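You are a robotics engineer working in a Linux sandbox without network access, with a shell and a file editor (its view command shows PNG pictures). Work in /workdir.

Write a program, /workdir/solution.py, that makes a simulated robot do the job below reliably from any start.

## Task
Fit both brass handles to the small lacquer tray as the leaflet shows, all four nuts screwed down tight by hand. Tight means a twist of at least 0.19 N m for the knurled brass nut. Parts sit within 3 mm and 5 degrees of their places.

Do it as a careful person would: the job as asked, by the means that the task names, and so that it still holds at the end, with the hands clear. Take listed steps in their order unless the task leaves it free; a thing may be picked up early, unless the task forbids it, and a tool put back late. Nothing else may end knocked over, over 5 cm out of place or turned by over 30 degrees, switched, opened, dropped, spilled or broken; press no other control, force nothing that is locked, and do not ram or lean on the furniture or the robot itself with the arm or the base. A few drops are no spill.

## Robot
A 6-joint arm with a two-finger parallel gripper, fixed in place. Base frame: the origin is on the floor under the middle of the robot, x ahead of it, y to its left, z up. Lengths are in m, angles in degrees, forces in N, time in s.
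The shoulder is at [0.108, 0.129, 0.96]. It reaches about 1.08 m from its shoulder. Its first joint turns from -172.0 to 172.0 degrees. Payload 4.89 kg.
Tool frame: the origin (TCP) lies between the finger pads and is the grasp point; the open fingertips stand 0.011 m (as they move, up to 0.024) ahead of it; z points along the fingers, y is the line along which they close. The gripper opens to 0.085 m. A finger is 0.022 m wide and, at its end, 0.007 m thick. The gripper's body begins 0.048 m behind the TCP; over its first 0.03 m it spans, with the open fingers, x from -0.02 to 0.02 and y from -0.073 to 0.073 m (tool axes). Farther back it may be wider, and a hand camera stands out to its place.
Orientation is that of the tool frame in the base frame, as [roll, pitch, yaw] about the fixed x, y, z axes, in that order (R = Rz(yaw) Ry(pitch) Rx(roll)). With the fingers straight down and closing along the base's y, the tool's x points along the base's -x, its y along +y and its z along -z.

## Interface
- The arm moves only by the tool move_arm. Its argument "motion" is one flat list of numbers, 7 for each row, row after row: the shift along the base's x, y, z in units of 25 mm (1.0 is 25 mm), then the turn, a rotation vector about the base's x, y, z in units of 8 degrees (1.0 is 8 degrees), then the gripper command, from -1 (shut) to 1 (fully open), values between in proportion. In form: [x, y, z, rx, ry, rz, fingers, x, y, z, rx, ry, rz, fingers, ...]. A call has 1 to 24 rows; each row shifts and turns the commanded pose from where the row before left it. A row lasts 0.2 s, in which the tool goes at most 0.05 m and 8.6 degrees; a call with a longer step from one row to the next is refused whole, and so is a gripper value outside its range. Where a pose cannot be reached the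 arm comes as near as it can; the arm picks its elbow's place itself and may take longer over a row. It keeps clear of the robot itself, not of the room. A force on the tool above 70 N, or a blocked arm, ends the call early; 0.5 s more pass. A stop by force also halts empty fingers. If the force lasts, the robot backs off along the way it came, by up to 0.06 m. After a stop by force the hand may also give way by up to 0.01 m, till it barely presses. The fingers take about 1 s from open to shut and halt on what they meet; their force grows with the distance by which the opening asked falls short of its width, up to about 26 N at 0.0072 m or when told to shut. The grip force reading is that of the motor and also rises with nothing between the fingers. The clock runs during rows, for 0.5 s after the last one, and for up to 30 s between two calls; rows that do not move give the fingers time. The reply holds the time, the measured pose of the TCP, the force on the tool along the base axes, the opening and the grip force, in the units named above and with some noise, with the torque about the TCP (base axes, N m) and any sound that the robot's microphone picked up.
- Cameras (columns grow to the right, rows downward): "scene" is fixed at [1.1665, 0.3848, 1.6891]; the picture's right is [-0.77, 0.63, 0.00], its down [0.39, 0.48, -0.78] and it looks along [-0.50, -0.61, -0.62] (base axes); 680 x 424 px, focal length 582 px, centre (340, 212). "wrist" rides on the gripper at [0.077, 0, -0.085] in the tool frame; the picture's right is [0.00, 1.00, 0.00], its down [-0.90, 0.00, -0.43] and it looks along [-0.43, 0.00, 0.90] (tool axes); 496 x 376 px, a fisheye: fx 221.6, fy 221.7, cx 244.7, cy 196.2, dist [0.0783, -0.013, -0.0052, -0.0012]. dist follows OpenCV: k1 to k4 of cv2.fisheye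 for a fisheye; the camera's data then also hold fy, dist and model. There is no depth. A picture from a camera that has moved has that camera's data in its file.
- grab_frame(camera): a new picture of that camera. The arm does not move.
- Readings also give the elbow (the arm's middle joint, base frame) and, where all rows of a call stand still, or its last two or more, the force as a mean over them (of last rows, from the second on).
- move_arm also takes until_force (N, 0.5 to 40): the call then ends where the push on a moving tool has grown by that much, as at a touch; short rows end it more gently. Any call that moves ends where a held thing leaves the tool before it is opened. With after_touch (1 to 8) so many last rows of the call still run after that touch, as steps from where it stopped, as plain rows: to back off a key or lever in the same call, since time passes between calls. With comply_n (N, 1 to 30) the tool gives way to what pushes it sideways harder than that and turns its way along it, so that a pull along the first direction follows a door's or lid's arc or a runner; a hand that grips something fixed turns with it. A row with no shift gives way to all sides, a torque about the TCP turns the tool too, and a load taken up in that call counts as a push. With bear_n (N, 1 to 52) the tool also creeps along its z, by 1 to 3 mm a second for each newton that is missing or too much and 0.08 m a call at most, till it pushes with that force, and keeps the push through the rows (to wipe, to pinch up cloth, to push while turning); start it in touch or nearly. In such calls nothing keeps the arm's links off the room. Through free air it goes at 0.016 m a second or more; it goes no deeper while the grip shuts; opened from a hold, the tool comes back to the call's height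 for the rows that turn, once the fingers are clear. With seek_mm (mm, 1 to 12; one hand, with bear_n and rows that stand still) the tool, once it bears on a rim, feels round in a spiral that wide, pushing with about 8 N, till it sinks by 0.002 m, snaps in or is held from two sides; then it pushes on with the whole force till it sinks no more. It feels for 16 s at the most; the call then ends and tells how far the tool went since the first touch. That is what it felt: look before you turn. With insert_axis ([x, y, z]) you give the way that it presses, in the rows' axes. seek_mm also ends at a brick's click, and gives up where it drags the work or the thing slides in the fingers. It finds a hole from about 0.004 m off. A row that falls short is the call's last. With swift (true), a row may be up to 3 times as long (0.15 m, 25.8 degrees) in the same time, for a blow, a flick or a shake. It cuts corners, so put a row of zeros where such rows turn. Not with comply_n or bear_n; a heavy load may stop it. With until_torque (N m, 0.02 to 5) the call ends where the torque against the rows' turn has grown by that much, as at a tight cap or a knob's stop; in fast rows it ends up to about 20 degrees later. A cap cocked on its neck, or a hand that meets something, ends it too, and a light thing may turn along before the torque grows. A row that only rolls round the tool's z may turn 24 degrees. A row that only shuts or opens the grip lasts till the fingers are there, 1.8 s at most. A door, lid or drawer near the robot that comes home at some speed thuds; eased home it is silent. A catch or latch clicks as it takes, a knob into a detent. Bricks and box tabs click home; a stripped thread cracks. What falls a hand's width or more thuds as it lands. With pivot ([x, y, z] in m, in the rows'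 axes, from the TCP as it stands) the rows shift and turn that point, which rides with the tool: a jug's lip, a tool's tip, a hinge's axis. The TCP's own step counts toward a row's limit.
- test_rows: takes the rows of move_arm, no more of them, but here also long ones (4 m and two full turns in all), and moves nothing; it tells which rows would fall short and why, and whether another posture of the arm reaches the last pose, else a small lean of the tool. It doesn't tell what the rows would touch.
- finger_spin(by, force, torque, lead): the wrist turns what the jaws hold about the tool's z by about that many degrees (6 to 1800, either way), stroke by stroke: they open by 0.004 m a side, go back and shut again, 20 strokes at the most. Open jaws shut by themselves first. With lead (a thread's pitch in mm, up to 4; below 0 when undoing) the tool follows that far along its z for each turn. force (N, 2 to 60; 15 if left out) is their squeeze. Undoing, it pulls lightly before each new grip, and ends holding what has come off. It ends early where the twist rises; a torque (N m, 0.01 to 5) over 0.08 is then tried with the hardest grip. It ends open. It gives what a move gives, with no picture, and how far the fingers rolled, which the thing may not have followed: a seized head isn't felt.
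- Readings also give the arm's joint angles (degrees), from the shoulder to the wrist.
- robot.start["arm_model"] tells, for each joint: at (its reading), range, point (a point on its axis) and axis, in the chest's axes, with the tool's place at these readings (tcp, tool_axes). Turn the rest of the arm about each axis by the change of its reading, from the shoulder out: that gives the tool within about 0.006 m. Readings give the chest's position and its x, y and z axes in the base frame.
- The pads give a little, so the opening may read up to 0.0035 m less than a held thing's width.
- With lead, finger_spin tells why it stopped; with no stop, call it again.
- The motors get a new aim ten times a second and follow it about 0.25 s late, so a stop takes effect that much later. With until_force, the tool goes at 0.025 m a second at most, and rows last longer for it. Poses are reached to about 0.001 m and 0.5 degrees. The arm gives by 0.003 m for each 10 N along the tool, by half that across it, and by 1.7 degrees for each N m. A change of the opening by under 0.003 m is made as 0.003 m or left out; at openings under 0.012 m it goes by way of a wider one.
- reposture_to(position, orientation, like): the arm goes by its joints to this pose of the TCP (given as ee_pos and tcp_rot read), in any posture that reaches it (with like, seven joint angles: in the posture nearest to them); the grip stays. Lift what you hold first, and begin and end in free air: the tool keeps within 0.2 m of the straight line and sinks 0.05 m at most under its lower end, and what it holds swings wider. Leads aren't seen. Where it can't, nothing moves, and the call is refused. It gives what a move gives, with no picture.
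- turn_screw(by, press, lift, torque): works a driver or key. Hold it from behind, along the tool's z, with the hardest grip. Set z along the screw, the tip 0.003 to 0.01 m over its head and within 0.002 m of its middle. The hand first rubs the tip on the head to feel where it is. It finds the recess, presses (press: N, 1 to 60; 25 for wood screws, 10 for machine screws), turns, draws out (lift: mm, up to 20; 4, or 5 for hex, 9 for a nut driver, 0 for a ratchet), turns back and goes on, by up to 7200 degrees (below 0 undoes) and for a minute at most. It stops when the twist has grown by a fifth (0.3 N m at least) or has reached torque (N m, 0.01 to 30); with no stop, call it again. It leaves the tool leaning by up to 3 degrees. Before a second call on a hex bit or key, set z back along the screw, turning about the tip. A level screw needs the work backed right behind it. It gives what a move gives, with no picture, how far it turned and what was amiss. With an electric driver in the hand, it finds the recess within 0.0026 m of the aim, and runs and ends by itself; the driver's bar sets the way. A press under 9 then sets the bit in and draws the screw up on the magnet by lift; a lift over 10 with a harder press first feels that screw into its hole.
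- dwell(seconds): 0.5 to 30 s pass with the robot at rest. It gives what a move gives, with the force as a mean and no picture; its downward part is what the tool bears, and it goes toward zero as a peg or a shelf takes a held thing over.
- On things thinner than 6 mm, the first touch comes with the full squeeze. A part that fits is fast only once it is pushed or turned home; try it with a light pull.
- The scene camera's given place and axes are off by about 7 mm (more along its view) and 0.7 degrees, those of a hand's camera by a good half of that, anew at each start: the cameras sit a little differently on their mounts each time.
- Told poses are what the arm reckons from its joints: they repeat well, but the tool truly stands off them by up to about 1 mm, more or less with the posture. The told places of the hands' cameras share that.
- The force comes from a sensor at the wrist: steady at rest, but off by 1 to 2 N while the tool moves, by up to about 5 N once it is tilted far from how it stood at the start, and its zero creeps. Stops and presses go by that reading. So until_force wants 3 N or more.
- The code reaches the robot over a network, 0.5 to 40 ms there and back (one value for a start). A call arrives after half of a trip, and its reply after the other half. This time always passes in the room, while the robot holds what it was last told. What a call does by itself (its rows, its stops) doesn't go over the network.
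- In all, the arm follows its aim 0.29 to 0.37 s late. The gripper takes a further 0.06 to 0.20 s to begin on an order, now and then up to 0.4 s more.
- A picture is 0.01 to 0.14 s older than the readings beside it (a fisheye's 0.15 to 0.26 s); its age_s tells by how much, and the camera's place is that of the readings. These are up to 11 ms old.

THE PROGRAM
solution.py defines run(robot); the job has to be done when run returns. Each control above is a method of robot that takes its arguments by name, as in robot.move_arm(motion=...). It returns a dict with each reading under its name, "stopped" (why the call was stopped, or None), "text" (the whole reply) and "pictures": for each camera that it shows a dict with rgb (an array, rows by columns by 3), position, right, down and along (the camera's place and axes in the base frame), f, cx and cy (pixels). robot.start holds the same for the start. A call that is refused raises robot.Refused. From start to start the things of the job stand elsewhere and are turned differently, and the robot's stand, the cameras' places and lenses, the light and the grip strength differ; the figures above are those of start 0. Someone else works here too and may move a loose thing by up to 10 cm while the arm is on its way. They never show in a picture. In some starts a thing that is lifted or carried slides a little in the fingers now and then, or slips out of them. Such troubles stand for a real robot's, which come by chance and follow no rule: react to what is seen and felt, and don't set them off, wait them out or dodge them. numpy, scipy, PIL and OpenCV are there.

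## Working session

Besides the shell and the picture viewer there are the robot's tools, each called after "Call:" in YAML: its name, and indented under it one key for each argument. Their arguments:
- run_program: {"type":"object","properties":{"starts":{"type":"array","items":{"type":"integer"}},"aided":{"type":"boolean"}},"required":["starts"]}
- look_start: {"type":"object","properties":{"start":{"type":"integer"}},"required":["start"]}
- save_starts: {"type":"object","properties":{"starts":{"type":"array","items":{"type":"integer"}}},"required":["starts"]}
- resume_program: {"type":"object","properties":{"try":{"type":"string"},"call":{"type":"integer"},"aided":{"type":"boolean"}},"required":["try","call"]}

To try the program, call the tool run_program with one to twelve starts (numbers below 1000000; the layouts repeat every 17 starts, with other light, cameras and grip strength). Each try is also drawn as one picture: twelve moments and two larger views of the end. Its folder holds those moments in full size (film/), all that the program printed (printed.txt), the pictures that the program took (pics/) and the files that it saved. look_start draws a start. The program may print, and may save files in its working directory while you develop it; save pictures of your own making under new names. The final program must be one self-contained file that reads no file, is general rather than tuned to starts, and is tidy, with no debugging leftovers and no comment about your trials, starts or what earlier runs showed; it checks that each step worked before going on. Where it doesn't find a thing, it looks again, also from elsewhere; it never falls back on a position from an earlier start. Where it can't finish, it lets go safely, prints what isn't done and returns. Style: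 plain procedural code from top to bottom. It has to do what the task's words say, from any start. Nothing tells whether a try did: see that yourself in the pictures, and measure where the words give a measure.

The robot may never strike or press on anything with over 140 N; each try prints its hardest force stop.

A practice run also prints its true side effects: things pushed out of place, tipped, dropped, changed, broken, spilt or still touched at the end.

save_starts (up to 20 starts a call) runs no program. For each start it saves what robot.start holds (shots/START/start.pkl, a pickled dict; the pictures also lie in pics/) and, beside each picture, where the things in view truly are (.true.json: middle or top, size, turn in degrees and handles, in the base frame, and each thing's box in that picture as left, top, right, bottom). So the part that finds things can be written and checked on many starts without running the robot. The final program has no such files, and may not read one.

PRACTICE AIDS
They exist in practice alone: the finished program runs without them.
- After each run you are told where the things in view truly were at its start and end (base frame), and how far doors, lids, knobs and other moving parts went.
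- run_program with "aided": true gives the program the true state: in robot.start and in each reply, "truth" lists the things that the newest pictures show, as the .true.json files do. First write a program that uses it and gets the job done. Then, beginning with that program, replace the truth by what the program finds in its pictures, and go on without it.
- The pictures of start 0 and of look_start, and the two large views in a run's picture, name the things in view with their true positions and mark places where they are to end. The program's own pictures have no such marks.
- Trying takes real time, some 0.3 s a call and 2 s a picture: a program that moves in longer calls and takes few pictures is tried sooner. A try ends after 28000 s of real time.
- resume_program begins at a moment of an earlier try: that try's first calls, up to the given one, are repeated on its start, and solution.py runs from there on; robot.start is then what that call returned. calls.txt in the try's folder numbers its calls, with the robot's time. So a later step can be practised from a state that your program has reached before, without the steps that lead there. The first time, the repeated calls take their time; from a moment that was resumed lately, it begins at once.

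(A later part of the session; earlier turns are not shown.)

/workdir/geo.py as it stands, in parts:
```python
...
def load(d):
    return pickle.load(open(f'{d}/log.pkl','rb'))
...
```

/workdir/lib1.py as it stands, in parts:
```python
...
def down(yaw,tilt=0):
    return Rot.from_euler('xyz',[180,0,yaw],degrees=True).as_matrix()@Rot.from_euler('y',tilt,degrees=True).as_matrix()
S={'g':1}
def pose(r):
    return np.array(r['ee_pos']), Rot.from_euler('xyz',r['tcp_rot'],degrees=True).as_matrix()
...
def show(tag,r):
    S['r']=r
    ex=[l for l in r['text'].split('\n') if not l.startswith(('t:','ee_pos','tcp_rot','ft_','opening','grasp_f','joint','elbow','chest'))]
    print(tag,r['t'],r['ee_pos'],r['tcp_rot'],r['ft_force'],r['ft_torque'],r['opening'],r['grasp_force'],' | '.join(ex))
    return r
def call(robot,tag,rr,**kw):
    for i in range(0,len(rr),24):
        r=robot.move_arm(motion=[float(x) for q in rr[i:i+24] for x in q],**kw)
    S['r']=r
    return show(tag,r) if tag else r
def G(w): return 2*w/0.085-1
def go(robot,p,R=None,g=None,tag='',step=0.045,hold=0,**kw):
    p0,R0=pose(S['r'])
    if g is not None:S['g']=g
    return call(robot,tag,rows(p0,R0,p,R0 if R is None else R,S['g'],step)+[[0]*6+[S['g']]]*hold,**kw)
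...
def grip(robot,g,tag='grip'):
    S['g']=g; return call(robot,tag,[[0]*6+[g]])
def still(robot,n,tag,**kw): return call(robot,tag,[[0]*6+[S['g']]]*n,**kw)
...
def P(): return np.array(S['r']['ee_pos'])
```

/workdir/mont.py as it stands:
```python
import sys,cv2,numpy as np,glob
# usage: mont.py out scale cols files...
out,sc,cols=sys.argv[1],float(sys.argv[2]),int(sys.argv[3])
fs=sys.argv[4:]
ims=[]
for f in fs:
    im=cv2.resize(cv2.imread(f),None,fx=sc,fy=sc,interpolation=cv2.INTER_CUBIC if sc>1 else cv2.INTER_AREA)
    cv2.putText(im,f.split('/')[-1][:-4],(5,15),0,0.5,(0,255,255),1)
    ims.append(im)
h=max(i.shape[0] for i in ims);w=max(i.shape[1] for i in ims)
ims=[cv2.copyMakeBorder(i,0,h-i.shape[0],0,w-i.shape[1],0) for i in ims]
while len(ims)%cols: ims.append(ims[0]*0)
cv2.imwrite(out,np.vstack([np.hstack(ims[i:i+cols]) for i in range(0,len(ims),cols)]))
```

View /workdir/start0/pics/000_scene.png

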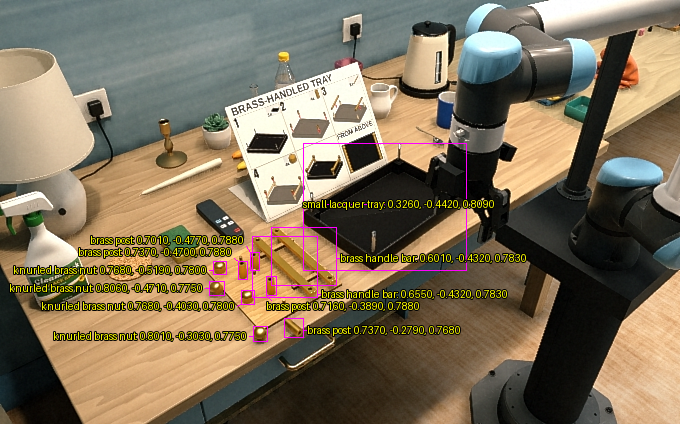

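View /workdir/start0/pics/000_wrist.png

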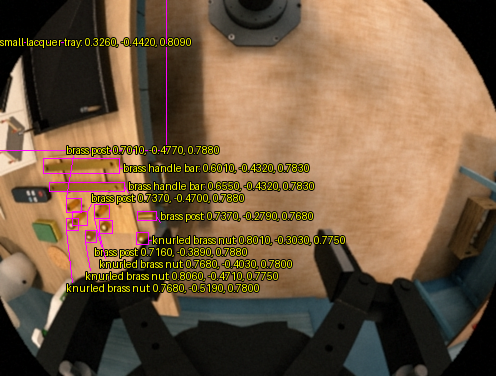

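```bash
cd /workdir; cat shots/0/pics/*scene*.true.json | head -c 2500; echo; ls runs; cat solution.py; cat runs/007_start0/printed.txt | tail -40
```

```text
{"time_s": 0.0, "things": [{"name": "small lacquer tray", "centre": [0.326, -0.442, 0.809], "size": [0.36, 0.24, 0.098], "yaw": -175.0, "tilt": 0, "foot_top_z": [0.76, 0.858], "box": [303, 143, 466, 270]}, {"name": "brass post", "centre": [0.737, -0.47, 0.788], "size": [0.018, 0.018, 0.04], "yaw": 90.0, "tilt": 0, "foot_top_z": [0.768, 0.808], "box": [238, 261, 247, 279]}, {"name": "brass post", "centre": [0.737, -0.279, 0.768], "size": [0.018, 0.018, 0.04], "yaw": 5.0, "tilt": 90, "foot_top_z": [0.757, 0.78], "box": [284, 318, 303, 337]}, {"name": "brass post", "centre": [0.716, -0.389, 0.788], "size": [0.018, 0.018, 0.04], "yaw": 35.0, "tilt": 0, "foot_top_z": [0.768, 0.808], "box": [266, 276, 276, 295]}, {"name": "brass post", "centre": [0.701, -0.477, 0.788], "size": [0.018, 0.018, 0.04], "yaw": 56.0, "tilt": 0, "foot_top_z": [0.768, 0.808], "box": [250, 252, 259, 270]}, {"name": "brass handle bar", "centre": [0.655, -0.432, 0.783], "size": [0.018, 0.23, 0.01], "yaw": 180.0, "tilt": 0, "foot_top_z": [0.778, 0.788], "box": [252, 236, 317, 297]}, {"name": "brass handle bar", "centre": [0.601, -0.432, 0.783], "size": [0.018, 0.23, 0.01], "yaw": 180.0, "tilt": 0, "foot_top_z": [0.778, 0.788], "box": [271, 227, 336, 285]}, {"name": "knurled brass nut", "centre": [0.801, -0.303, 0.775], "size": [0.026, 0.026, 0.024], "yaw": 25.0, "tilt": 23, "foot_top_z": [0.758, 0.792], "box": [253, 326, 267, 341]}, {"name": "knurled brass nut", "centre": [0.768, -0.403, 0.78], "size": [0.026, 0.026, 0.024], "yaw": 0.0, "tilt": 0, "foot_top_z": [0.768, 0.791], "box": [241, 290, 254, 304]}, {"name": "knurled brass nut", "centre": [0.806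, -0.471, 0.775], "size": [0.026, 0.026, 0.024], "yaw": -157.0, "tilt": 24, "foot_top_z": [0.758, 0.793], "box": [209, 281, 224, 295]}, {"name": "knurled brass nut", "centre": [0.768, -0.519, 0.78], "size": [0.026, 0.026, 0.024], "yaw": 0.0, "tilt": 0, "foot_top_z": [0.768, 0.791], "box": [213, 261, 226, 274]}]}
002_start0
003_start0
004_start0
004_start14
004_start2
005_start14
006_start12
007_start0
008_start0
009_start0
import numpy as np, time, pickle
from scipy.spatial.transform import Rotation as Rot
def down(yaw,tilt=0):
    return Rot.from_euler('xyz',[180,0,yaw],degrees=True).as_matrix()@Rot.from_euler('y',tilt,degrees=True).as_matrix()
S={'g':1}
def pose(r):
    return np.array(r['ee_pos']), Rot.from_euler('xyz',r['tcp_rot'],degrees=True).as_matrix()
def rows(p0,R0,p,R,g,step=0.045,astep=8.0,n=None):
    d=np.array(p)-p0; w=Rot.from_matrix(R@R0.T).as_rotvec(degrees=True)
    n=n or max(1,int(np.ceil(max(np.linalg.norm(d)/step,np.linalg.norm(w)/astep))))
    return [list(d/n/0.025)+list(w/n/8)+[g] for _ in range(n)]
def show(tag,r):
    S['r']=r
    ex=[l for l in r['text'].split('\n') if not l.startswith(('t:','ee_pos','tcp_rot','ft_','opening','grasp_f','joint','elbow','chest'))]
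    print(tag,r['t'],r['ee_pos'],r['tcp_rot'],r['ft_force'],r['ft_torque'],r['opening'],r['grasp_force'],' | '.join(ex))
    return r
def call(robot,tag,rr,**kw):
    for i in range(0,len(rr),24):
        r=robot.move_arm(motion=[float(x) for q in rr[i:i+24] for x in q],**kw)
    S['r']=r
    return show(tag,r) if tag else r
def G(w): return 2*w/0.085-1
def go(robot,p,R=None,g=None,tag='',step=0.045,hold=0,**kw):
    p0,R0=pose(S['r'])
    if g is not None:S['g']=g
    return call(robot,tag,rows(p0,R0,p,R0 if R is None else R,S['g'],step)+[[0]*6+[S['g']]]*hold,**kw)
def fine(robot,p,R,g=None,tag=''):
    go(robot,p,R,g,hold=2); return go(robot,p,R,g,tag,hold=2)
def grip(robot,g,tag='grip'):
    S['g']=g; return call(robot,tag,[[0]*6+[g]])
def still(robot,n,tag,**kw): return call(robot,tag,[[0]*6+[S['g']]]*n,**kw)
def snap(robot,cam='wrist'):
    return robot.grab_frame(camera=cam)
def P(): return np.array(S['r']['ee_pos'])
LOG=[]
def pic(robot,tag):
    r=robot.dwell(seconds=.5); S['r']=r
    q=robot.grab_frame(camera='wrist')
    LOG.append(dict(tag=tag,pic=q['pictures']['wrist'],r={k:r[k] for k in ('ee_pos','tcp_rot','opening','joint angles')}))
def run(robot):
    S['r']=robot.start
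    a=np.radians(-174.68+180); e1=np.array([np.cos(a),np.sin(a)]); e2=np.array([-e1[1],e1[0]]); c=np.array([.3263,-.4414])
    s=c+.163*e1-.103*e2
    q=[.716,-.389]
    go(robot,[*q,.92],down(90),G(.036)); fine(robot,[*q,.84],down(90)); pic(robot,'above')
    go(robot,[*q,.802],down(90),step=.01,hold=1); pic(robot,'around'); grip(robot,-1); pic(robot,'held')
    go(robot,[*q,.93],down(90)); go(robot,[*s,.93],down(90)); pic(robot,'high')
    fine(robot,[*s,.897],down(90)); pic(robot,'over')
    offs=[(0,0)]+[(x,0) for x in (.5,-.5,1,-1,1.4,-1.4,1.8,-1.8)]+[(0,x) for x in (.5,-.5,1,-1,1.4,-1.4,1.8,-1.8)]
    for o in offs:
        t=s+np.array(o)/1000
        go(robot,[*t,.899],down(90),hold=1)
        go(robot,[*t,.8945],down(90),hold=1)
        p=P(); R=pose(S['r'])[1]
        r=call(robot,'',[[0,0,-.04,0,0,0,-1]]*10,until_force=3)
        b=p+R[:,2]*.034; b2=P()+pose(r)[1][:,2]*.034
        print(o,((b[:2]-s)*1000).round(1),((b2[:2]-s)*1000).round(1),'z',r['ee_pos'][2],r['ft_force'],bool(r['stopped']))
        call(robot,'',[[0,0,(.897-P()[2])/.05,0,0,0,-1]]*2)
    go(robot,[*s,.93],down(90)); pic(robot,'high')
    pickle.dump(dict(log=LOG),open('log.pkl','wb'))
over 18.4 [0.4798, -0.3238, 0.8969] [180.0, 0.0, 90.3] [0.0, -0.5, -0.2] [0.04, -0.01, 0.03] 0.0176 26.2 mean force: [0.18, -0.45, -0.42]
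insert 19.7 [0.4791, -0.3238, 0.8911] [180.0, 0.0, 90.3] [-0.5, -0.4, -0.2] [0.04, 0.07, -0.01] 0.0176 25.7 stopped in row 3: the force on the tool changed by as much as was asked; the commanded pose now lies on the row's line, as far along as the tool got
seek 41.1 [0.4756, -0.3209, 0.8303] [179.9, 0.0, 89.6] [1.8, -0.8, 8.3] [0.1, 0.09, -0.01] 0.0164 25.9 mean force: [0.32, -0.03, 5.48] | the tool went since the first touch: [-0.0036, 0.003, -0.0042]
insert2 42.2 [0.4756, -0.3209, 0.8303] [179.9, -0.1, 89.6] [0.8, -1.0, 1.3] [0.11, 0.07, 0.0] 0.0164 26.0 stopped in row 2: the force on the tool changed by as much as was asked; the commanded pose now lies on the row's line, as far along as the tool got
open 43.5 [0.4747, -0.32, 0.8302] [-180.0, -0.1, 89.6] [0.4, -0.6, 0.1] [0.07, 0.03, 0.01] 0.036 0.1 mean force: [0.81, -0.81, -0.05]
above 50.3 [0.7369, -0.4703, 0.8402] [179.8, 0.0, 0.3] [0.5, 0.0, -0.2] [-0.02, 0.08, 0.02] 0.036 0.1 mean force: [0.48, -0.01, -0.27]
down 51.9 [0.7369, -0.4694, 0.8022] [179.8, 0.0, -0.2] [0.4, 0.2, 0.0] [-0.01, 0.06, 0.01] 0.036 0.1 
grip 53.4 [0.7368, -0.4694, 0.8023] [179.8, 0.0, -0.2] [0.5, -0.1, 0.1] [0.03, 0.09, 0.0] 0.018 25.7 mean force: [0.45, -0.01, -0.01]
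lift 54.6 [0.737, -0.4707, 0.9201] [-179.7, -0.2, 0.3] [0.2, -0.5, -1.1] [0.06, 0.03, 0.0] 0.018 25.7 
over 60.2 [0.4994, -0.5285, 0.8968] [180.0, 0.3, 90.2] [0.3, 0.2, -1.1] [-0.04, 0.03, 0.0] 0.018 25.7 mean force: [0.28, 0.03, -0.96]
insert 61.4 [0.4994, -0.5286, 0.8924] [180.0, 0.3, 90.2] [1.0, -0.5, 0.3] [0.02, 0.09, 0.02] 0.018 25.6 stopped in row 3: the force on the tool changed by as much as was asked; the commanded pose now lies on the row's line, as far along as the tool got
seek 69.4 [0.4967, -0.5269, 0.8346] [-179.7, 0.3, 90.2] [0.3, -0.3, 1.2] [0.0, -0.01, 0.0] 0.018 25.4 mean force: [-0.19, 0.02, 3.25] | the tool went since the first touch: [-0.0026, 0.0014, -0.0577] | stopped in row 2: it sank and bears again, or is held from two sides; the commanded pose is now the measured one
insert2 70.4 [0.4967, -0.5269, 0.8346] [-179.6, 0.3, 90.2] [0.4, -0.5, 0.3] [0.01, 0.01, 0.01] 0.018 26.0 stopped in row 2: the force on the tool changed by as much as was asked; the commanded pose now lies on the row's line, as far along as the tool got
open 71.7 [0.4968, -0.5269, 0.8346] [-179.6, 0.3, 90.2] [0.3, -0.4, 0.2] [0.04, 0.02, 0.01] 0.036 0.0 mean force: [0.19, -0.23, 0.21]
above 78.5 [0.7008, -0.4776, 0.8398] [-179.8, -0.2, 0.2] [0.4, -0.3, 0.2] [0.03, 0.07, 0.01] 0.036 0.1 mean force: [0.55, -0.27, 0.23]
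down 80.1 [0.7005, -0.4764, 0.8019] [179.9, 0.2, 0.2] [0.3, -0.1, -0.2] [-0.01, 0.06, 0.02] 0.036 0.1 
grip 81.6 [0.7004, -0.476, 0.8037] [180.0, 0.2, 0.2] [-1.5, 1.6, 3.6] [0.13, 0.02, 0.03] 0.0176 25.5 mean force: [-0.9, 1.7, 2.68]
lift 82.8 [0.7014, -0.4772, 0.9186] [-179.9, -0.3, -0.3] [0.6, 0.2, -1.1] [-0.04, 0.08, -0.02] 0.0176 25.8 
over 88.6 [0.1578, -0.3537, 0.8968] [179.7, 0.0, 89.7] [-0.1, -0.1, -0.6] [0.01, -0.01, -0.01] 0.0176 25.4 mean force: [-0.09, -0.19, -0.82]
insert 89.7 [0.1575, -0.3543, 0.8932] [179.7, 0.0, 89.8] [1.0, 0.2, -0.7] [-0.04, 0.14, 0.03] 0.0168 25.6 stopped in row 3: the force on the tool changed by as much as was asked; the commanded pose now lies on the row's line, as far along as the tool got
seek 103.1 [0.1608, -0.3504, 0.882] [-180.0, 0.1, 90.2] [-0.2, 0.2, 0.2] [-0.03, -0.01, 0.01] 0.0168 25.5 mean force: [0.41, 0.17, 6.96] | the tool went since the first touch: [0.0034, 0.0041, -0.011] | stopped in row 2: it sank and bears again, or is held from two sides; the commanded pose is now the measured one
insert2 104.0 [0.1608, -0.3505, 0.882] [-180.0, 0.1, 90.2] [0.3, 0.4, 1.1] [-0.06, 0.03, 0.02] 0.0168 25.8 stopped in row 2: the force on the tool changed by as much as was asked; the commanded pose now lies on the row's line, as far along as the tool got
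open 105.3 [0.1608, -0.3505, 0.882] [-180.0, 0.1, 90.2] [0.2, 0.0, 0.0] [-0.02, 0.04, 0.0] 0.036 0.1 mean force: [0.07, 0.03, 0.2]
above bar 111.9 [0.6014, -0.4322, 0.8307] [-179.9, -0.2, 90.2] [0.1, -0.4, 0.2] [0.06, 0.01, 0.02] 0.04 0.1 mean force: [0.17, -0.3, -0.13]
down 113.5 [0.601, -0.4314, 0.7967] [179.7, 0.1, 89.7] [-0.2, -0.5, 0.3] [0.07, -0.01, 0.02] 0.04 0.0 
grip 115.0 [0.6011, -0.4314, 0.7969] [179.7, 0.1, 89.7] [0.9, 0.1, 0.9] [0.04, -0.06, 0.0] 0.018 25.8 mean force: [0.62, -0.21, 0.53]
lift 116.8 [0.6004, -0.4323, 0.9197] [-179.7, 0.3, 90.2] [0.3, -0.1, -3.0] [0.01, 0.03, -0.01] 0.018 25.7 mean force: [0.1, 0.01, -2.71]
over 120.6 [0.4889, -0.4263, 0.8824] [180.0, 0.2, 95.1] [0.9, -0.4, -3.1] [0.03, 0.12, 0.01] 0.018 25.7 mean force: [0.82, -0.11, -3.22]
insert 121.9 [0.4889, -0.4265, 0.8771] [179.7, 0.0, 95.1] [0.1, 0.2, -2.3] [-0.1, 0.05, 0.01] 0.018 25.6 stopped in row 4: the force on the tool changed by as much as was asked; the commanded pose now lies on the row's line, as far along as the tool got
seek 130.3 [0.4875, -0.4227, 0.8684] [-180.0, -2.9, 94.6] [0.2, -0.1, -2.0] [-0.05, 0.03, 0.03] 0.018 26.3 mean force: [0.18, -0.22, 3.65] | the tool went since the first touch: [-0.0012, 0.0039, -0.0086] | stopped in row 2: it sank and bears again, or is held from two sides; the commanded pose is now the measured one
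insert2 131.3 [0.4874, -0.4228, 0.8684] [-180.0, -2.9, 94.6] [0.5, -0.3, -2.9] [-0.03, 0.07, 0.02] 0.018 25.9 stopped in row 2: the force on the tool changed by as much as was asked; the commanded pose now lies on the row's line, as far along as the tool got
open 132.6 [0.4874, -0.4229, 0.8684] [-180.0, -2.9, 94.6] [0.2, -0.7, -0.4] [0.08, 0.04, 0.03] 0.0404 0.2 mean force: [0.53, -0.5, -0.62]
above nut 138.7 [0.7684, -0.403, 0.8301] [179.9, 0.0, 90.1] [0.1, -0.2, 0.2] [0.03, 0.03, 0.02] 0.0452 0.1 mean force: [0.22, 0.18, 0.02]
down 140.4 [0.768, -0.4025, 0.7942] [179.9, 0.0, 89.6] [0.1, 0.1, 0.1] [-0.01, 0.03, 0.01] 0.0452 0.1 
grip 141.8 [0.7681, -0.4025, 0.7945] [179.9, 0.0, 89.6] [0.4, -0.3, 0.3] [0.04, 0.04, 0.01] 0.0256 25.3 mean force: [0.29, -0.15, 0.37]
lift 143.9 [0.7676, -0.4029, 0.9299] [179.9, 0.0, 90.1] [0.1, 0.0, -1.2] [-0.02, 0.03, 0.0] 0.0256 26.0 mean force: [0.17, 0.06, -0.88]
over 148.6 [0.4797, -0.325, 0.8932] [-179.9, 0.4, 89.7] [0.8, -4.4, 13.2] [-0.09, 0.17, 0.08] 0.0256 26.1 mean force: [0.48, -4.36, 12.96]
touch 149.7 [0.4795, -0.3237, 0.8933] [-179.7, 0.3, 89.6] [0.4, -1.4, 1.4] [-0.04, 0.04, 0.04] 0.0256 25.3 stopped in row 3: the force on the tool changed by as much as was asked; the commanded pose now lies on the row's line, as far along as the tool got
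spin 204.1 [0.4777, -0.3218, 0.9029] [-179.9, -0.6, 159.4] [0.4, -0.1, 0.0] [0.01, 0.05, -0.01] 0.0 20.6 mean force: [-0.03, 0.52, 1.97] | fingers rolled: 650.0 | strokes: 5 | stopped: the grip shut on nothing
spin 206.3 [0.4777, -0.3218, 0.9029] [-179.9, -0.6, 159.4] [0.0, 0.0, -0.1] [-0.01, -0.01, -0.01] 0.0 21.3 mean force: [0.15, 0.1, -0.25] | fingers rolled: 0.0 | strokes: 0 | stopped: the jaws are shut, and hold nothing
```

```bash
cd /workdir; cat > truth_tab.py <<'E'
import json,glob,sys
for s in range(17):
    f=glob.glob(f'shots/{s}/pics/*scene*.true.json')[0]
    T=json.load(open(f))
    T=T if isinstance(T,list) else T.get('things',T)
    print(s)
    for t in T:
        print('   ',{k:v for k,v in t.items() if k not in('box','size')})
    if s>=int(sys.argv[1]):break
E
python truth_tab.py 0
```

```text
0
    {'name': 'small lacquer tray', 'centre': [0.326, -0.442, 0.809], 'yaw': -175.0, 'tilt': 0, 'foot_top_z': [0.76, 0.858]}
    {'name': 'brass post', 'centre': [0.737, -0.47, 0.788], 'yaw': 90.0, 'tilt': 0, 'foot_top_z': [0.768, 0.808]}
    {'name': 'brass post', 'centre': [0.737, -0.279, 0.768], 'yaw': 5.0, 'tilt': 90, 'foot_top_z': [0.757, 0.78]}
    {'name': 'brass post', 'centre': [0.716, -0.389, 0.788], 'yaw': 35.0, 'tilt': 0, 'foot_top_z': [0.768, 0.808]}
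    {'name': 'brass post', 'centre': [0.701, -0.477, 0.788], 'yaw': 56.0, 'tilt': 0, 'foot_top_z': [0.768, 0.808]}
    {'name': 'brass handle bar', 'centre': [0.655, -0.432, 0.783], 'yaw': 180.0, 'tilt': 0, 'foot_top_z': [0.778, 0.788]}
    {'name': 'brass handle bar', 'centre': [0.601, -0.432, 0.783], 'yaw': 180.0, 'tilt': 0, 'foot_top_z': [0.778, 0.788]}
    {'name': 'knurled brass nut', 'centre': [0.801, -0.303, 0.775], 'yaw': 25.0, 'tilt': 23, 'foot_top_z': [0.758, 0.792]}
    {'name': 'knurled brass nut', 'centre': [0.768, -0.403, 0.78], 'yaw': 0.0, 'tilt': 0, 'foot_top_z': [0.768, 0.791]}
    {'name': 'knurled brass nut', 'centre': [0.806, -0.471, 0.775], 'yaw': -157.0, 'tilt': 24, 'foot_top_z': [0.758, 0.793]}
    {'name': 'knurled brass nut', 'centre': [0.768, -0.519, 0.78], 'yaw': 0.0, 'tilt': 0, 'foot_top_z': [0.768, 0.791]}
```

```bash
cd /workdir; cat >> lib1.py <<'E'
LOG=[]
def pic(robot,tag):
    r=robot.dwell(seconds=.5); S['r']=r
    q=robot.grab_frame(camera='wrist')
    LOG.append(dict(tag=tag,pic=q['pictures']['wrist'],r={k:r[k] for k in ('ee_pos','tcp_rot','opening','joint angles')}))
def save(): pickle.dump(dict(log=LOG),open('log.pkl','wb'))
def settle(robot,p,R,tip=(0,0,.03),tol=.0003,n=6,atol=1.):
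    tip=np.array(tip)
    for i in range(n):
        go(robot,p,R,hold=1)
        p0,R0=pose(S['r']); e=(p0+R0@tip-p-R@tip)
        a=Rot.from_matrix(R0@R.T).as_rotvec(degrees=True)
        if np.linalg.norm(e[:2])<tol and abs(a).max()<atol: break
    return i,(e*1000).round(1),a.round(2)
HEX=[(0,0)]+[(1.3*np.cos(a),1.3*np.sin(a)) for a in np.arange(6)*np.pi/3]+[(2.4*np.cos(a),2.4*np.sin(a)) for a in np.arange(12)*np.pi/6]
def pick(robot,q,z,R,w):
    go(robot,[*q,.92],R,G(w)); settle(robot,np.array([*q,z+.03]),R)
    go(robot,[*q,z],R,step=.01,hold=1); grip(robot,-1,''); go(robot,[*q,.93],R)
def tapin(robot,s,R,ztouch,zseat):
    for o in HEX:
        t=s+np.array(o)/1000
        settle(robot,np.array([*t,ztouch+.004]),R)
        r=call(robot,'',[[0,0,-.04,0,0,0,-1]]*10,until_force=3)
        print(np.round(o,1),r['ee_pos'],r['ft_force'],r['ft_torque'],bool(r['stopped']))
        if not r['stopped']:
            n=int((P()[2]-zseat+.004)/.003)
            r=call(robot,'seat',[[0,0,-.12,0,0,0,-1]]*n,until_force=4)
            return t
        call(robot,'',[[0,0,(ztouch+.004-P()[2])/.025,0,0,0,-1]])
E
cat lib1.py > solution.py; cat >> solution.py <<'E'
def run(robot):
    S['r']=robot.start
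    a=np.radians(-174.68+180); e1=np.array([np.cos(a),np.sin(a)]); e2=np.array([-e1[1],e1[0]]); c=np.array([.3263,-.4414])+[-.0008,-.0003]
    R=down(95.3)
    T=[]
    for q,sg in (((.716,-.389),-1),((.737,-.470),1)):
        s=c+.163*e1+sg*.103*e2
        pick(robot,q,.802,down(90) if sg<0 else down(0),.036)
        go(robot,[*s,.93],R)
        T.append(tapin(robot,s,R,.891,.8345))
        grip(robot,G(.034),''); go(robot,[*P()[:2],.93],R)
    print(T)
    s=c+.163*e1
    for sg in (1,-1):
        go(robot,[*(s+sg*.103*e2-.077*R[:2,0]),.91],R); pic(robot,'stud')
    go(robot,[.601,-.432,.93],R)
    pick(robot,(.601,-.432),.797,down(90),.036)
    go(robot,[*s,.93],R); pic(robot,'held')
    print(settle(robot,np.array([*s,.883]),R,atol=.15,n=10)); pic(robot,'over')
    r=call(robot,'bar',[[0,0,-.04,0,0,0,-1]]*14,until_force=3)
    still(robot,2,'still'); pic(robot,'touch')
    save()
E
```

```text
(no output)
```

Call:
run_program:
  starts: [0]

```text
start 0: the program ran to its end; ended at 92 s after 65 calls; force stops 0; side effects: handle bar1 is still touched; picture: runs/010_start0/film.png
truly, at the start (base frame, m): small lacquer tray middle [0.326, -0.442, 0.809], turned -175.0 degrees; brass post middle [0.737, -0.47, 0.788], turned 90.0 degrees; brass post middle [0.737, -0.279, 0.768], turned 5.0 degrees; brass post middle [0.716, -0.389, 0.788], turned 35.0 degrees; brass post middle [0.701, -0.477, 0.788], turned 56.0 degrees; brass handle bar middle [0.655, -0.432, 0.783], turned 180.0 degrees; brass handle bar middle [0.601, -0.432, 0.783], turned 180.0 degrees; knurled brass nut middle [0.801, -0.303, 0.775], turned 25.0 degrees; knurled brass nut middle [0.768, -0.403, 0.78], turned 0.0 degrees; knurled brass nut middle [0.806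, -0.471, 0.775], turned -157.0 degrees; knurled brass nut middle [0.768, -0.519, 0.78], turned 0.0 degrees
truly, at the end (base frame, m): small lacquer tray middle [0.326, -0.442, 0.809], turned -175.0 degrees; brass post middle [0.479, -0.324, 0.82], turned -175.0 degrees; brass post middle [0.737, -0.279, 0.768], turned 5.0 degrees; brass post middle [0.498, -0.529, 0.82], turned 40.0 degrees; brass post middle [0.701, -0.477, 0.788], turned 56.0 degrees; brass handle bar middle [0.655, -0.432, 0.783], turned 180.0 degrees; brass handle bar middle [0.489, -0.427, 0.856], turned -174.0 degrees; knurled brass nut middle [0.801, -0.303, 0.775], turned 25.0 degrees; knurled brass nut middle [0.768, -0.403, 0.78], turned 0.0 degrees; knurled brass nut middle [0.806, -0.471, 0.775], turned -157.0 degrees; knurled brass nut middle [0.768, -0.519, 0.78], turned 0.0 degrees; handle parts board middle [0.685, -0.432, 0.77], turned 180.0 degrees; tray leaflet middle [0.377, -0.696, 0.893], turned -180.0 degrees; left table drawer middle [0.7, -0.46, 0.65], slid to 0.0 (shut 0.0, open 0.33); television remote middle [0.68, -0.669, 0.772], turned 90.0 degrees; sponge middle [0.8, -0.65, 0.776]
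truly, parts that move: left table drawer slides from 0 (shut) to 330 (open) mm: 0 at the start, 0 to 0 on the way, 0 at the end; remote power key slides from 0 (shut) to 2 (open) mm: -0 at the start, -0 to -0 on the way, -0 at the end; remote louder key slides from 0 (shut) to 2 (open) mm: -0 at the start, -0 to -0 on the way, -0 at the end; remote quieter key slides from 0 (shut) to 2 (open) mm: -0 at the start, -0 to -0 on the way, -0 at the end; remote channel key slides from 0 (shut) to 2 (open) mm: -0 at the start, -0 to -0 on the way, -0 at the end
[0 0] [0.4972, -0.5286, 0.885] [0.3, -0.2, -0.5] [0.02, 0.02, 0.03] False
seat 30.8 [0.4978, -0.529, 0.8336] [-179.8, 0.2, 95.0] [0.5, 0.2, -0.3] [-0.07, 0.07, 0.02] 0.0176 25.6 stopped in row 18: the force on the tool changed by as much as was asked; the commanded pose now lies on the row's line, as far along as the tool got
[0 0] [0.4787, -0.3239, 0.8848] [0.6, -0.8, -0.9] [0.11, 0.08, 0.03] False
seat 53.8 [0.4788, -0.3242, 0.8341] [179.9, -0.2, 95.6] [0.5, -0.1, 0.1] [0.0, 0.08, 0.02] 0.018 25.6 stopped in row 18: the force on the tool changed by as much as was asked; the commanded pose now lies on the row's line, as far along as the tool got
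[array([ 0.49734783, -0.52914326]), array([ 0.47824789, -0.32403062])]
(9, array([ 0.6, -0.6, -0.8]), array([-0.12,  0.19,  0.2 ]))
bar 90.2 [0.4884, -0.4272, 0.8692] [-179.8, 0.1, 95.4] [0.3, 0.0, -3.1] [-0.01, 0.05, 0.02] 0.018 26.1 
still 91.2 [0.4884, -0.4272, 0.8692] [-179.8, 0.1, 95.4] [0.6, -0.1, -3.2] [0.0, 0.09, 0.01] 0.018 25.9 mean force: [0.37, 0.02, -3.23]
```

```bash
cd /workdir; tail -8 runs/010_start0/calls.txt | cut -c1-200; python mont.py a.png 1 2 runs/010_start0/pics/*wrist.png; ls runs/010_start0/pics; cat lib1.py > solution.py; cat >> solution.py <<'E'
def run(robot):
    S['r']=robot.dwell(seconds=.5); S['g']=-1
    R=down(95.3)
    r=call(robot,'bar',[[0,0,-.08,0,0,0,-1]]*8,until_force=4)
    still(robot,2,'still')
    grip(robot,G(.034),'open'); go(robot,[*P()[:2],.93],R); pic(robot,'done')
    pick(robot,(.768,-.403),.7945,down(90),.045)
    s=np.array([.4784,-.3240])
    go(robot,[*s,.93],R); pic(robot,'held')
    print(settle(robot,np.array([*s,.892]),R)); pic(robot,'over')
    r=call(robot,'touch',[[0,0,-.04,0,0,0,-1]]*20,until_force=3)
    still(robot,2,'still'); pic(robot,'touch')
    for i in range(12):
        r=show('spin',robot.finger_spin(by=130,lead=1.0,torque=.25)); pic(robot,'spin')
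    save()
E
```

```text
58 84.6 s move_arm
59 85.7 s move_arm
60 86.7 s dwell
61 86.7 s grab_frame
62 90.2 s move_arm
63 91.2 s move_arm
64 92.2 s dwell
65 92.2 s grab_frame
000_scene.json
000_scene.png
000_wrist.json
000_wrist.png
045_wrist.json
045_wrist.png
049_wrist.json
049_wrist.png
061_wrist.json
061_wrist.png
075_wrist.json
075_wrist.png
080_wrist.json
080_wrist.png
```

Call:
resume_program:
  try: "010_start0"
  call: 65

```text
start 0: the program ran to its end; ended at 353 s after 67 calls; force stops 0; side effects: none; picture: runs/011_start0/film.png
truly, at the start (base frame, m): small lacquer tray middle [0.326, -0.442, 0.809], turned -175.0 degrees; brass post middle [0.737, -0.47, 0.788], turned 90.0 degrees; brass post middle [0.737, -0.279, 0.768], turned 5.0 degrees; brass post middle [0.716, -0.389, 0.788], turned 35.0 degrees; brass post middle [0.701, -0.477, 0.788], turned 56.0 degrees; brass handle bar middle [0.655, -0.432, 0.783], turned 180.0 degrees; brass handle bar middle [0.601, -0.432, 0.783], turned 180.0 degrees; knurled brass nut middle [0.801, -0.303, 0.775], turned 25.0 degrees; knurled brass nut middle [0.768, -0.403, 0.78], turned 0.0 degrees; knurled brass nut middle [0.806, -0.471, 0.775], turned -157.0 degrees; knurled brass nut middle [0.768, -0.519, 0.78], turned 0.0 degrees
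truly, at the end (base frame, m): small lacquer tray middle [0.326, -0.442, 0.809], turned -175.0 degrees; brass post middle [0.479, -0.324, 0.82], turned -175.0 degrees; brass post middle [0.737, -0.279, 0.768], turned 5.0 degrees; brass post middle [0.498, -0.529, 0.82], turned 40.0 degrees; brass post middle [0.701, -0.477, 0.788], turned 56.0 degrees; brass handle bar middle [0.655, -0.432, 0.783], turned 180.0 degrees; brass handle bar middle [0.488, -0.427, 0.845], turned -174.0 degrees; knurled brass nut middle [0.801, -0.303, 0.775], turned 25.0 degrees; knurled brass nut middle [0.478, -0.324, 0.862], turned 0.0 degrees; knurled brass nut middle [0.806, -0.471, 0.775], turned -157.0 degrees; knurled brass nut middle [0.768, -0.519, 0.78], turned 0.0 degrees; handle parts board middle [0.685, -0.432, 0.77], turned 180.0 degrees; left table drawer middle [0.7, -0.46, 0.65], slid to 0.0 (shut 0.0, open 0.33); tray leaflet middle [0.377, -0.696, 0.893], turned -180.0 degrees; television remote middle [0.68, -0.669, 0.772], turned 90.0 degrees
truly, parts that move: left table drawer slides from 0 (shut) to 330 (open) mm: 0 at the start, 0 to 0 on the way, 0 at the end; remote power key slides from 0 (shut) to 2 (open) mm: -0 at the start, -0 to -0 on the way, -0 at the end; remote louder key slides from 0 (shut) to 2 (open) mm: -0 at the start, -0 to -0 on the way, -0 at the end
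3239, 0.8827] [179.6, -0.1, 95.0] [1.1, -0.2, -2.5] [0.0, 0.15, 0.01] 0.0256 25.7 stopped in row 11: the force on the tool changed by as much as was asked; the commanded pose now lies on the row's line, as far along as the tool got
still 127.8 [0.4782, -0.3239, 0.8827] [179.5, -0.2, 95.0] [2.9, 2.6, -2.7] [-0.09, 0.12, 0.01] 0.0256 26.0 mean force: [2.23, 1.55, -2.63]
spin 145.3 [0.4783, -0.3235, 0.8825] [179.8, -0.2, 85.4] [0.2, 0.3, 0.0] [-0.06, 0.02, 0.01] 0.038 0.0 mean force: [0.38, 0.18, -0.16] | fingers rolled: 130.0 | strokes: 3
spin 163.1 [0.4782, -0.3242, 0.882] [179.4, -0.5, 75.1] [0.1, 0.1, 0.0] [0.0, 0.02, 0.01] 0.038 0.0 mean force: [0.01, 0.09, -0.09] | fingers rolled: 130.0 | strokes: 3
spin 181.5 [0.4781, -0.3242, 0.8817] [179.0, -0.2, 65.1] [0.3, 0.1, -0.3] [-0.04, 0.04, 0.0] 0.0384 0.1 mean force: [0.16, 0.02, -0.15] | fingers rolled: 130.0 | strokes: 3
spin 199.2 [0.4781, -0.3243, 0.8814] [178.4, -0.7, 55.1] [-0.3, 0.5, -0.5] [-0.07, -0.05, 0.01] 0.038 0.1 mean force: [-0.29, 0.46, -0.67] | fingers rolled: 130.0 | strokes: 3
spin 215.2 [0.4788, -0.3244, 0.881] [179.6, -1.5, -14.6] [0.1, 0.1, -0.2] [-0.02, 0.0, 0.0] 0.0384 0.0 mean force: [0.02, -0.02, -0.16] | fingers rolled: 130.0 | strokes: 2
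spin 232.1 [0.4776, -0.3238, 0.8809] [-180.0, -1.5, -24.6] [0.1, 0.2, 0.0] [-0.04, 0.01, 0.0] 0.038 0.1 mean force: [0.28, 0.24, 0.12] | fingers rolled: 130.0 | strokes: 2
spin 257.2 [0.478, -0.3238, 0.8805] [178.6, -0.7, 25.5] [0.6, 0.8, -0.1] [-0.11, 0.07, 0.01] 0.038 0.0 mean force: [0.5, 0.92, -0.32] | fingers rolled: 130.0 | strokes: 3
spin 274.3 [0.4784, -0.3235, 0.8799] [177.9, -0.9, 15.2] [0.3, 0.1, -0.8] [-0.04, 0.05, 0.02] 0.038 0.0 mean force: [0.32, 0.18, -0.5] | fingers rolled: 130.0 | strokes: 2
spin 290.9 [0.4778, -0.3234, 0.8797] [177.8, -1.4, 5.3] [0.3, 0.6, -0.5] [-0.1, 0.03, 0.03] 0.0384 0.2 mean force: [0.14, 0.62, -0.36] | fingers rolled: 130.0 | strokes: 2
spin 307.7 [0.4779, -0.3234, 0.8798] [177.8, -2.0, -4.7] [0.4, 0.5, -0.1] [-0.06, 0.03, -0.02] 0.038 0.1 mean force: [0.22, 0.47, -0.02] | fingers rolled: 130.0 | strokes: 2
spin 330.4 [0.4778, -0.3233, 0.8797] [178.1, -2.0, -14.5] [0.4, 0.4, 0.0] [-0.07, 0.05, 0.02] 0.038 0.0 mean force: [0.26, 0.57, -0.09] | fingers rolled: 130.0 | strokes: 2
spin 351.9 [0.4778, -0.3233, 0.8799] [178.1, 2.5, 82.8] [0.1, 0.0, 0.0] [-0.01, 0.01, 0.01] 0.038 0.1 mean force: [0.19, 0.14, -0.02] | fingers rolled: 9.0 | strokes: 2 | stopped: the twist at the wrist rose to the torque asked for
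```

View /workdir/a.png

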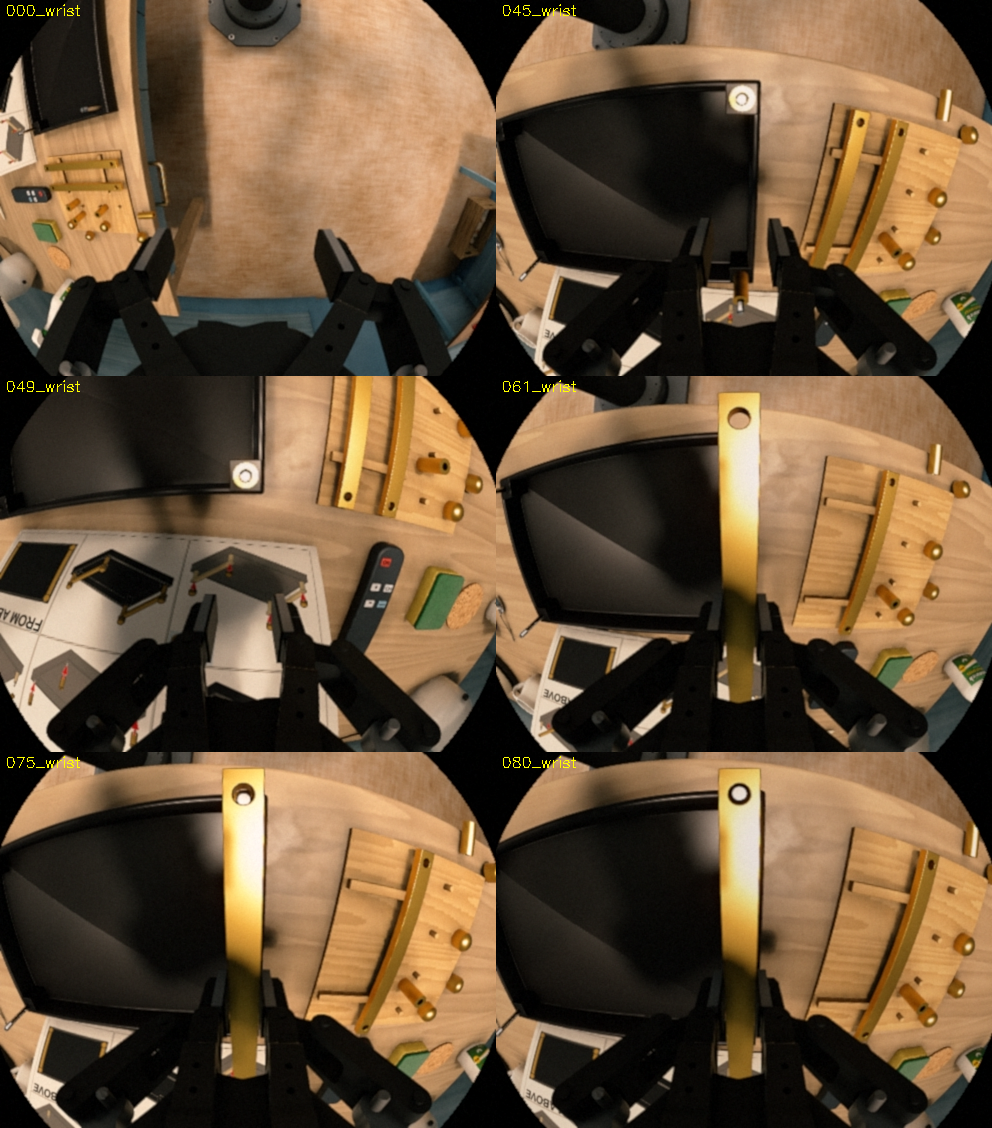

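```bash
cd /workdir; head -7 runs/011_start0/printed.txt | cut -c1-220; ls runs/011_start0/pics | grep png | tr '\n' ' '; sed -n 66,100p runs/011_start0/calls.txt | tr '\n' ';'; python - <<'E'
import glob,cv2,numpy as np
fs=sorted(glob.glob('/workdir/runs/011_start0/pics/*wrist.png'))
ims=[cv2.resize(cv2.imread(f)[170:330,165:325],None,fx=2,fy=2,interpolation=cv2.INTER_CUBIC) for f in fs[-16:]]
cv2.imwrite('/workdir/a.png',np.vstack([np.hstack([ims[i] for i in r]) for r in ((1,2,3,4),(6,9,12,15))]))
E
```

```text
bar 95.3 [0.4882, -0.4271, 0.8593] [-179.8, 0.1, 95.4] [0.5, 0.2, -2.8] [-0.06, 0.05, 0.02] 0.018 26.0 stopped in row 7: the force on the tool changed by as much as was asked; the commanded pose now lies on the row's lin
still 96.3 [0.4883, -0.4271, 0.8593] [-179.8, 0.1, 95.4] [0.2, 0.0, -2.9] [-0.02, 0.02, 0.01] 0.018 25.8 mean force: [0.39, -0.13, -2.77]
open 97.5 [0.4883, -0.4271, 0.8593] [-179.8, 0.1, 95.4] [0.3, 0.2, 0.1] [-0.04, 0.03, 0.03] 0.0344 0.1 mean force: [0.39, -0.09, -0.66]
(4, array([ 0.1, -0.2, -0.1]), array([ 0.14, -0.49, -0.3 ]))
touch 126.8 [0.4782, -0.3239, 0.8827] [179.6, -0.1, 95.0] [1.1, -0.2, -2.5] [0.0, 0.15, 0.01] 0.0256 25.7 stopped in row 11: the force on the tool changed by as much as was asked; the commanded pose now lies on the row's
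still 127.8 [0.4782, -0.3239, 0.8827] [179.5, -0.2, 95.0] [2.9, 2.6, -2.7] [-0.09, 0.12, 0.01] 0.0256 26.0 mean force: [2.23, 1.55, -2.63]
spin 145.3 [0.4783, -0.3235, 0.8825] [179.8, -0.2, 85.4] [0.2, 0.3, 0.0] [-0.06, 0.02, 0.01] 0.038 0.0 mean force: [0.38, 0.18, -0.16] | fingers rolled: 130.0 | strokes: 3
081_wrist.png 089_wrist.png 105_wrist.png 113_wrist.png 118_wrist.png 122_wrist.png 126_wrist.png 130_wrist.png 134_wrist.png 138_wrist.png 142_wrist.png 146_wrist.png 150_wrist.png 154_wrist.png 158_wrist.png 162_wrist.png 166_wrist.png 66 93.3 s dwell;67 95.3 s move_arm;68 96.3 s move_arm;69 97.5 s move_arm;70 98.6 s move_arm;71 99.6 s dwell;72 99.6 s grab_frame;73 102.6 s move_arm;74 104.9 s move_arm;75 105.9 s move_arm;76 107.0 s move_arm;77 108.0 s move_arm;78 109.1 s move_arm;79 110.1 s move_arm;80 111.6 s move_arm;81 113.4 s move_arm;82 114.7 s move_arm;83 116.7 s move_arm;84 117.7 s dwell;85 117.8 s grab_frame;86 118.8 s move_arm;87 119.8 s move_arm;88 120.9 s move_arm;89 121.9 s move_arm;90 123.0 s move_arm;91 124.0 s dwell;92 124.0 s grab_frame;93 126.8 s move_arm;94 127.8 s move_arm;95 128.8 s dwell;96 128.8 s grab_frame;97 145.3 s finger_spin;98 146.3 s dwell;99 146.3 s grab_frame;100 163.1 s finger_spin;
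```

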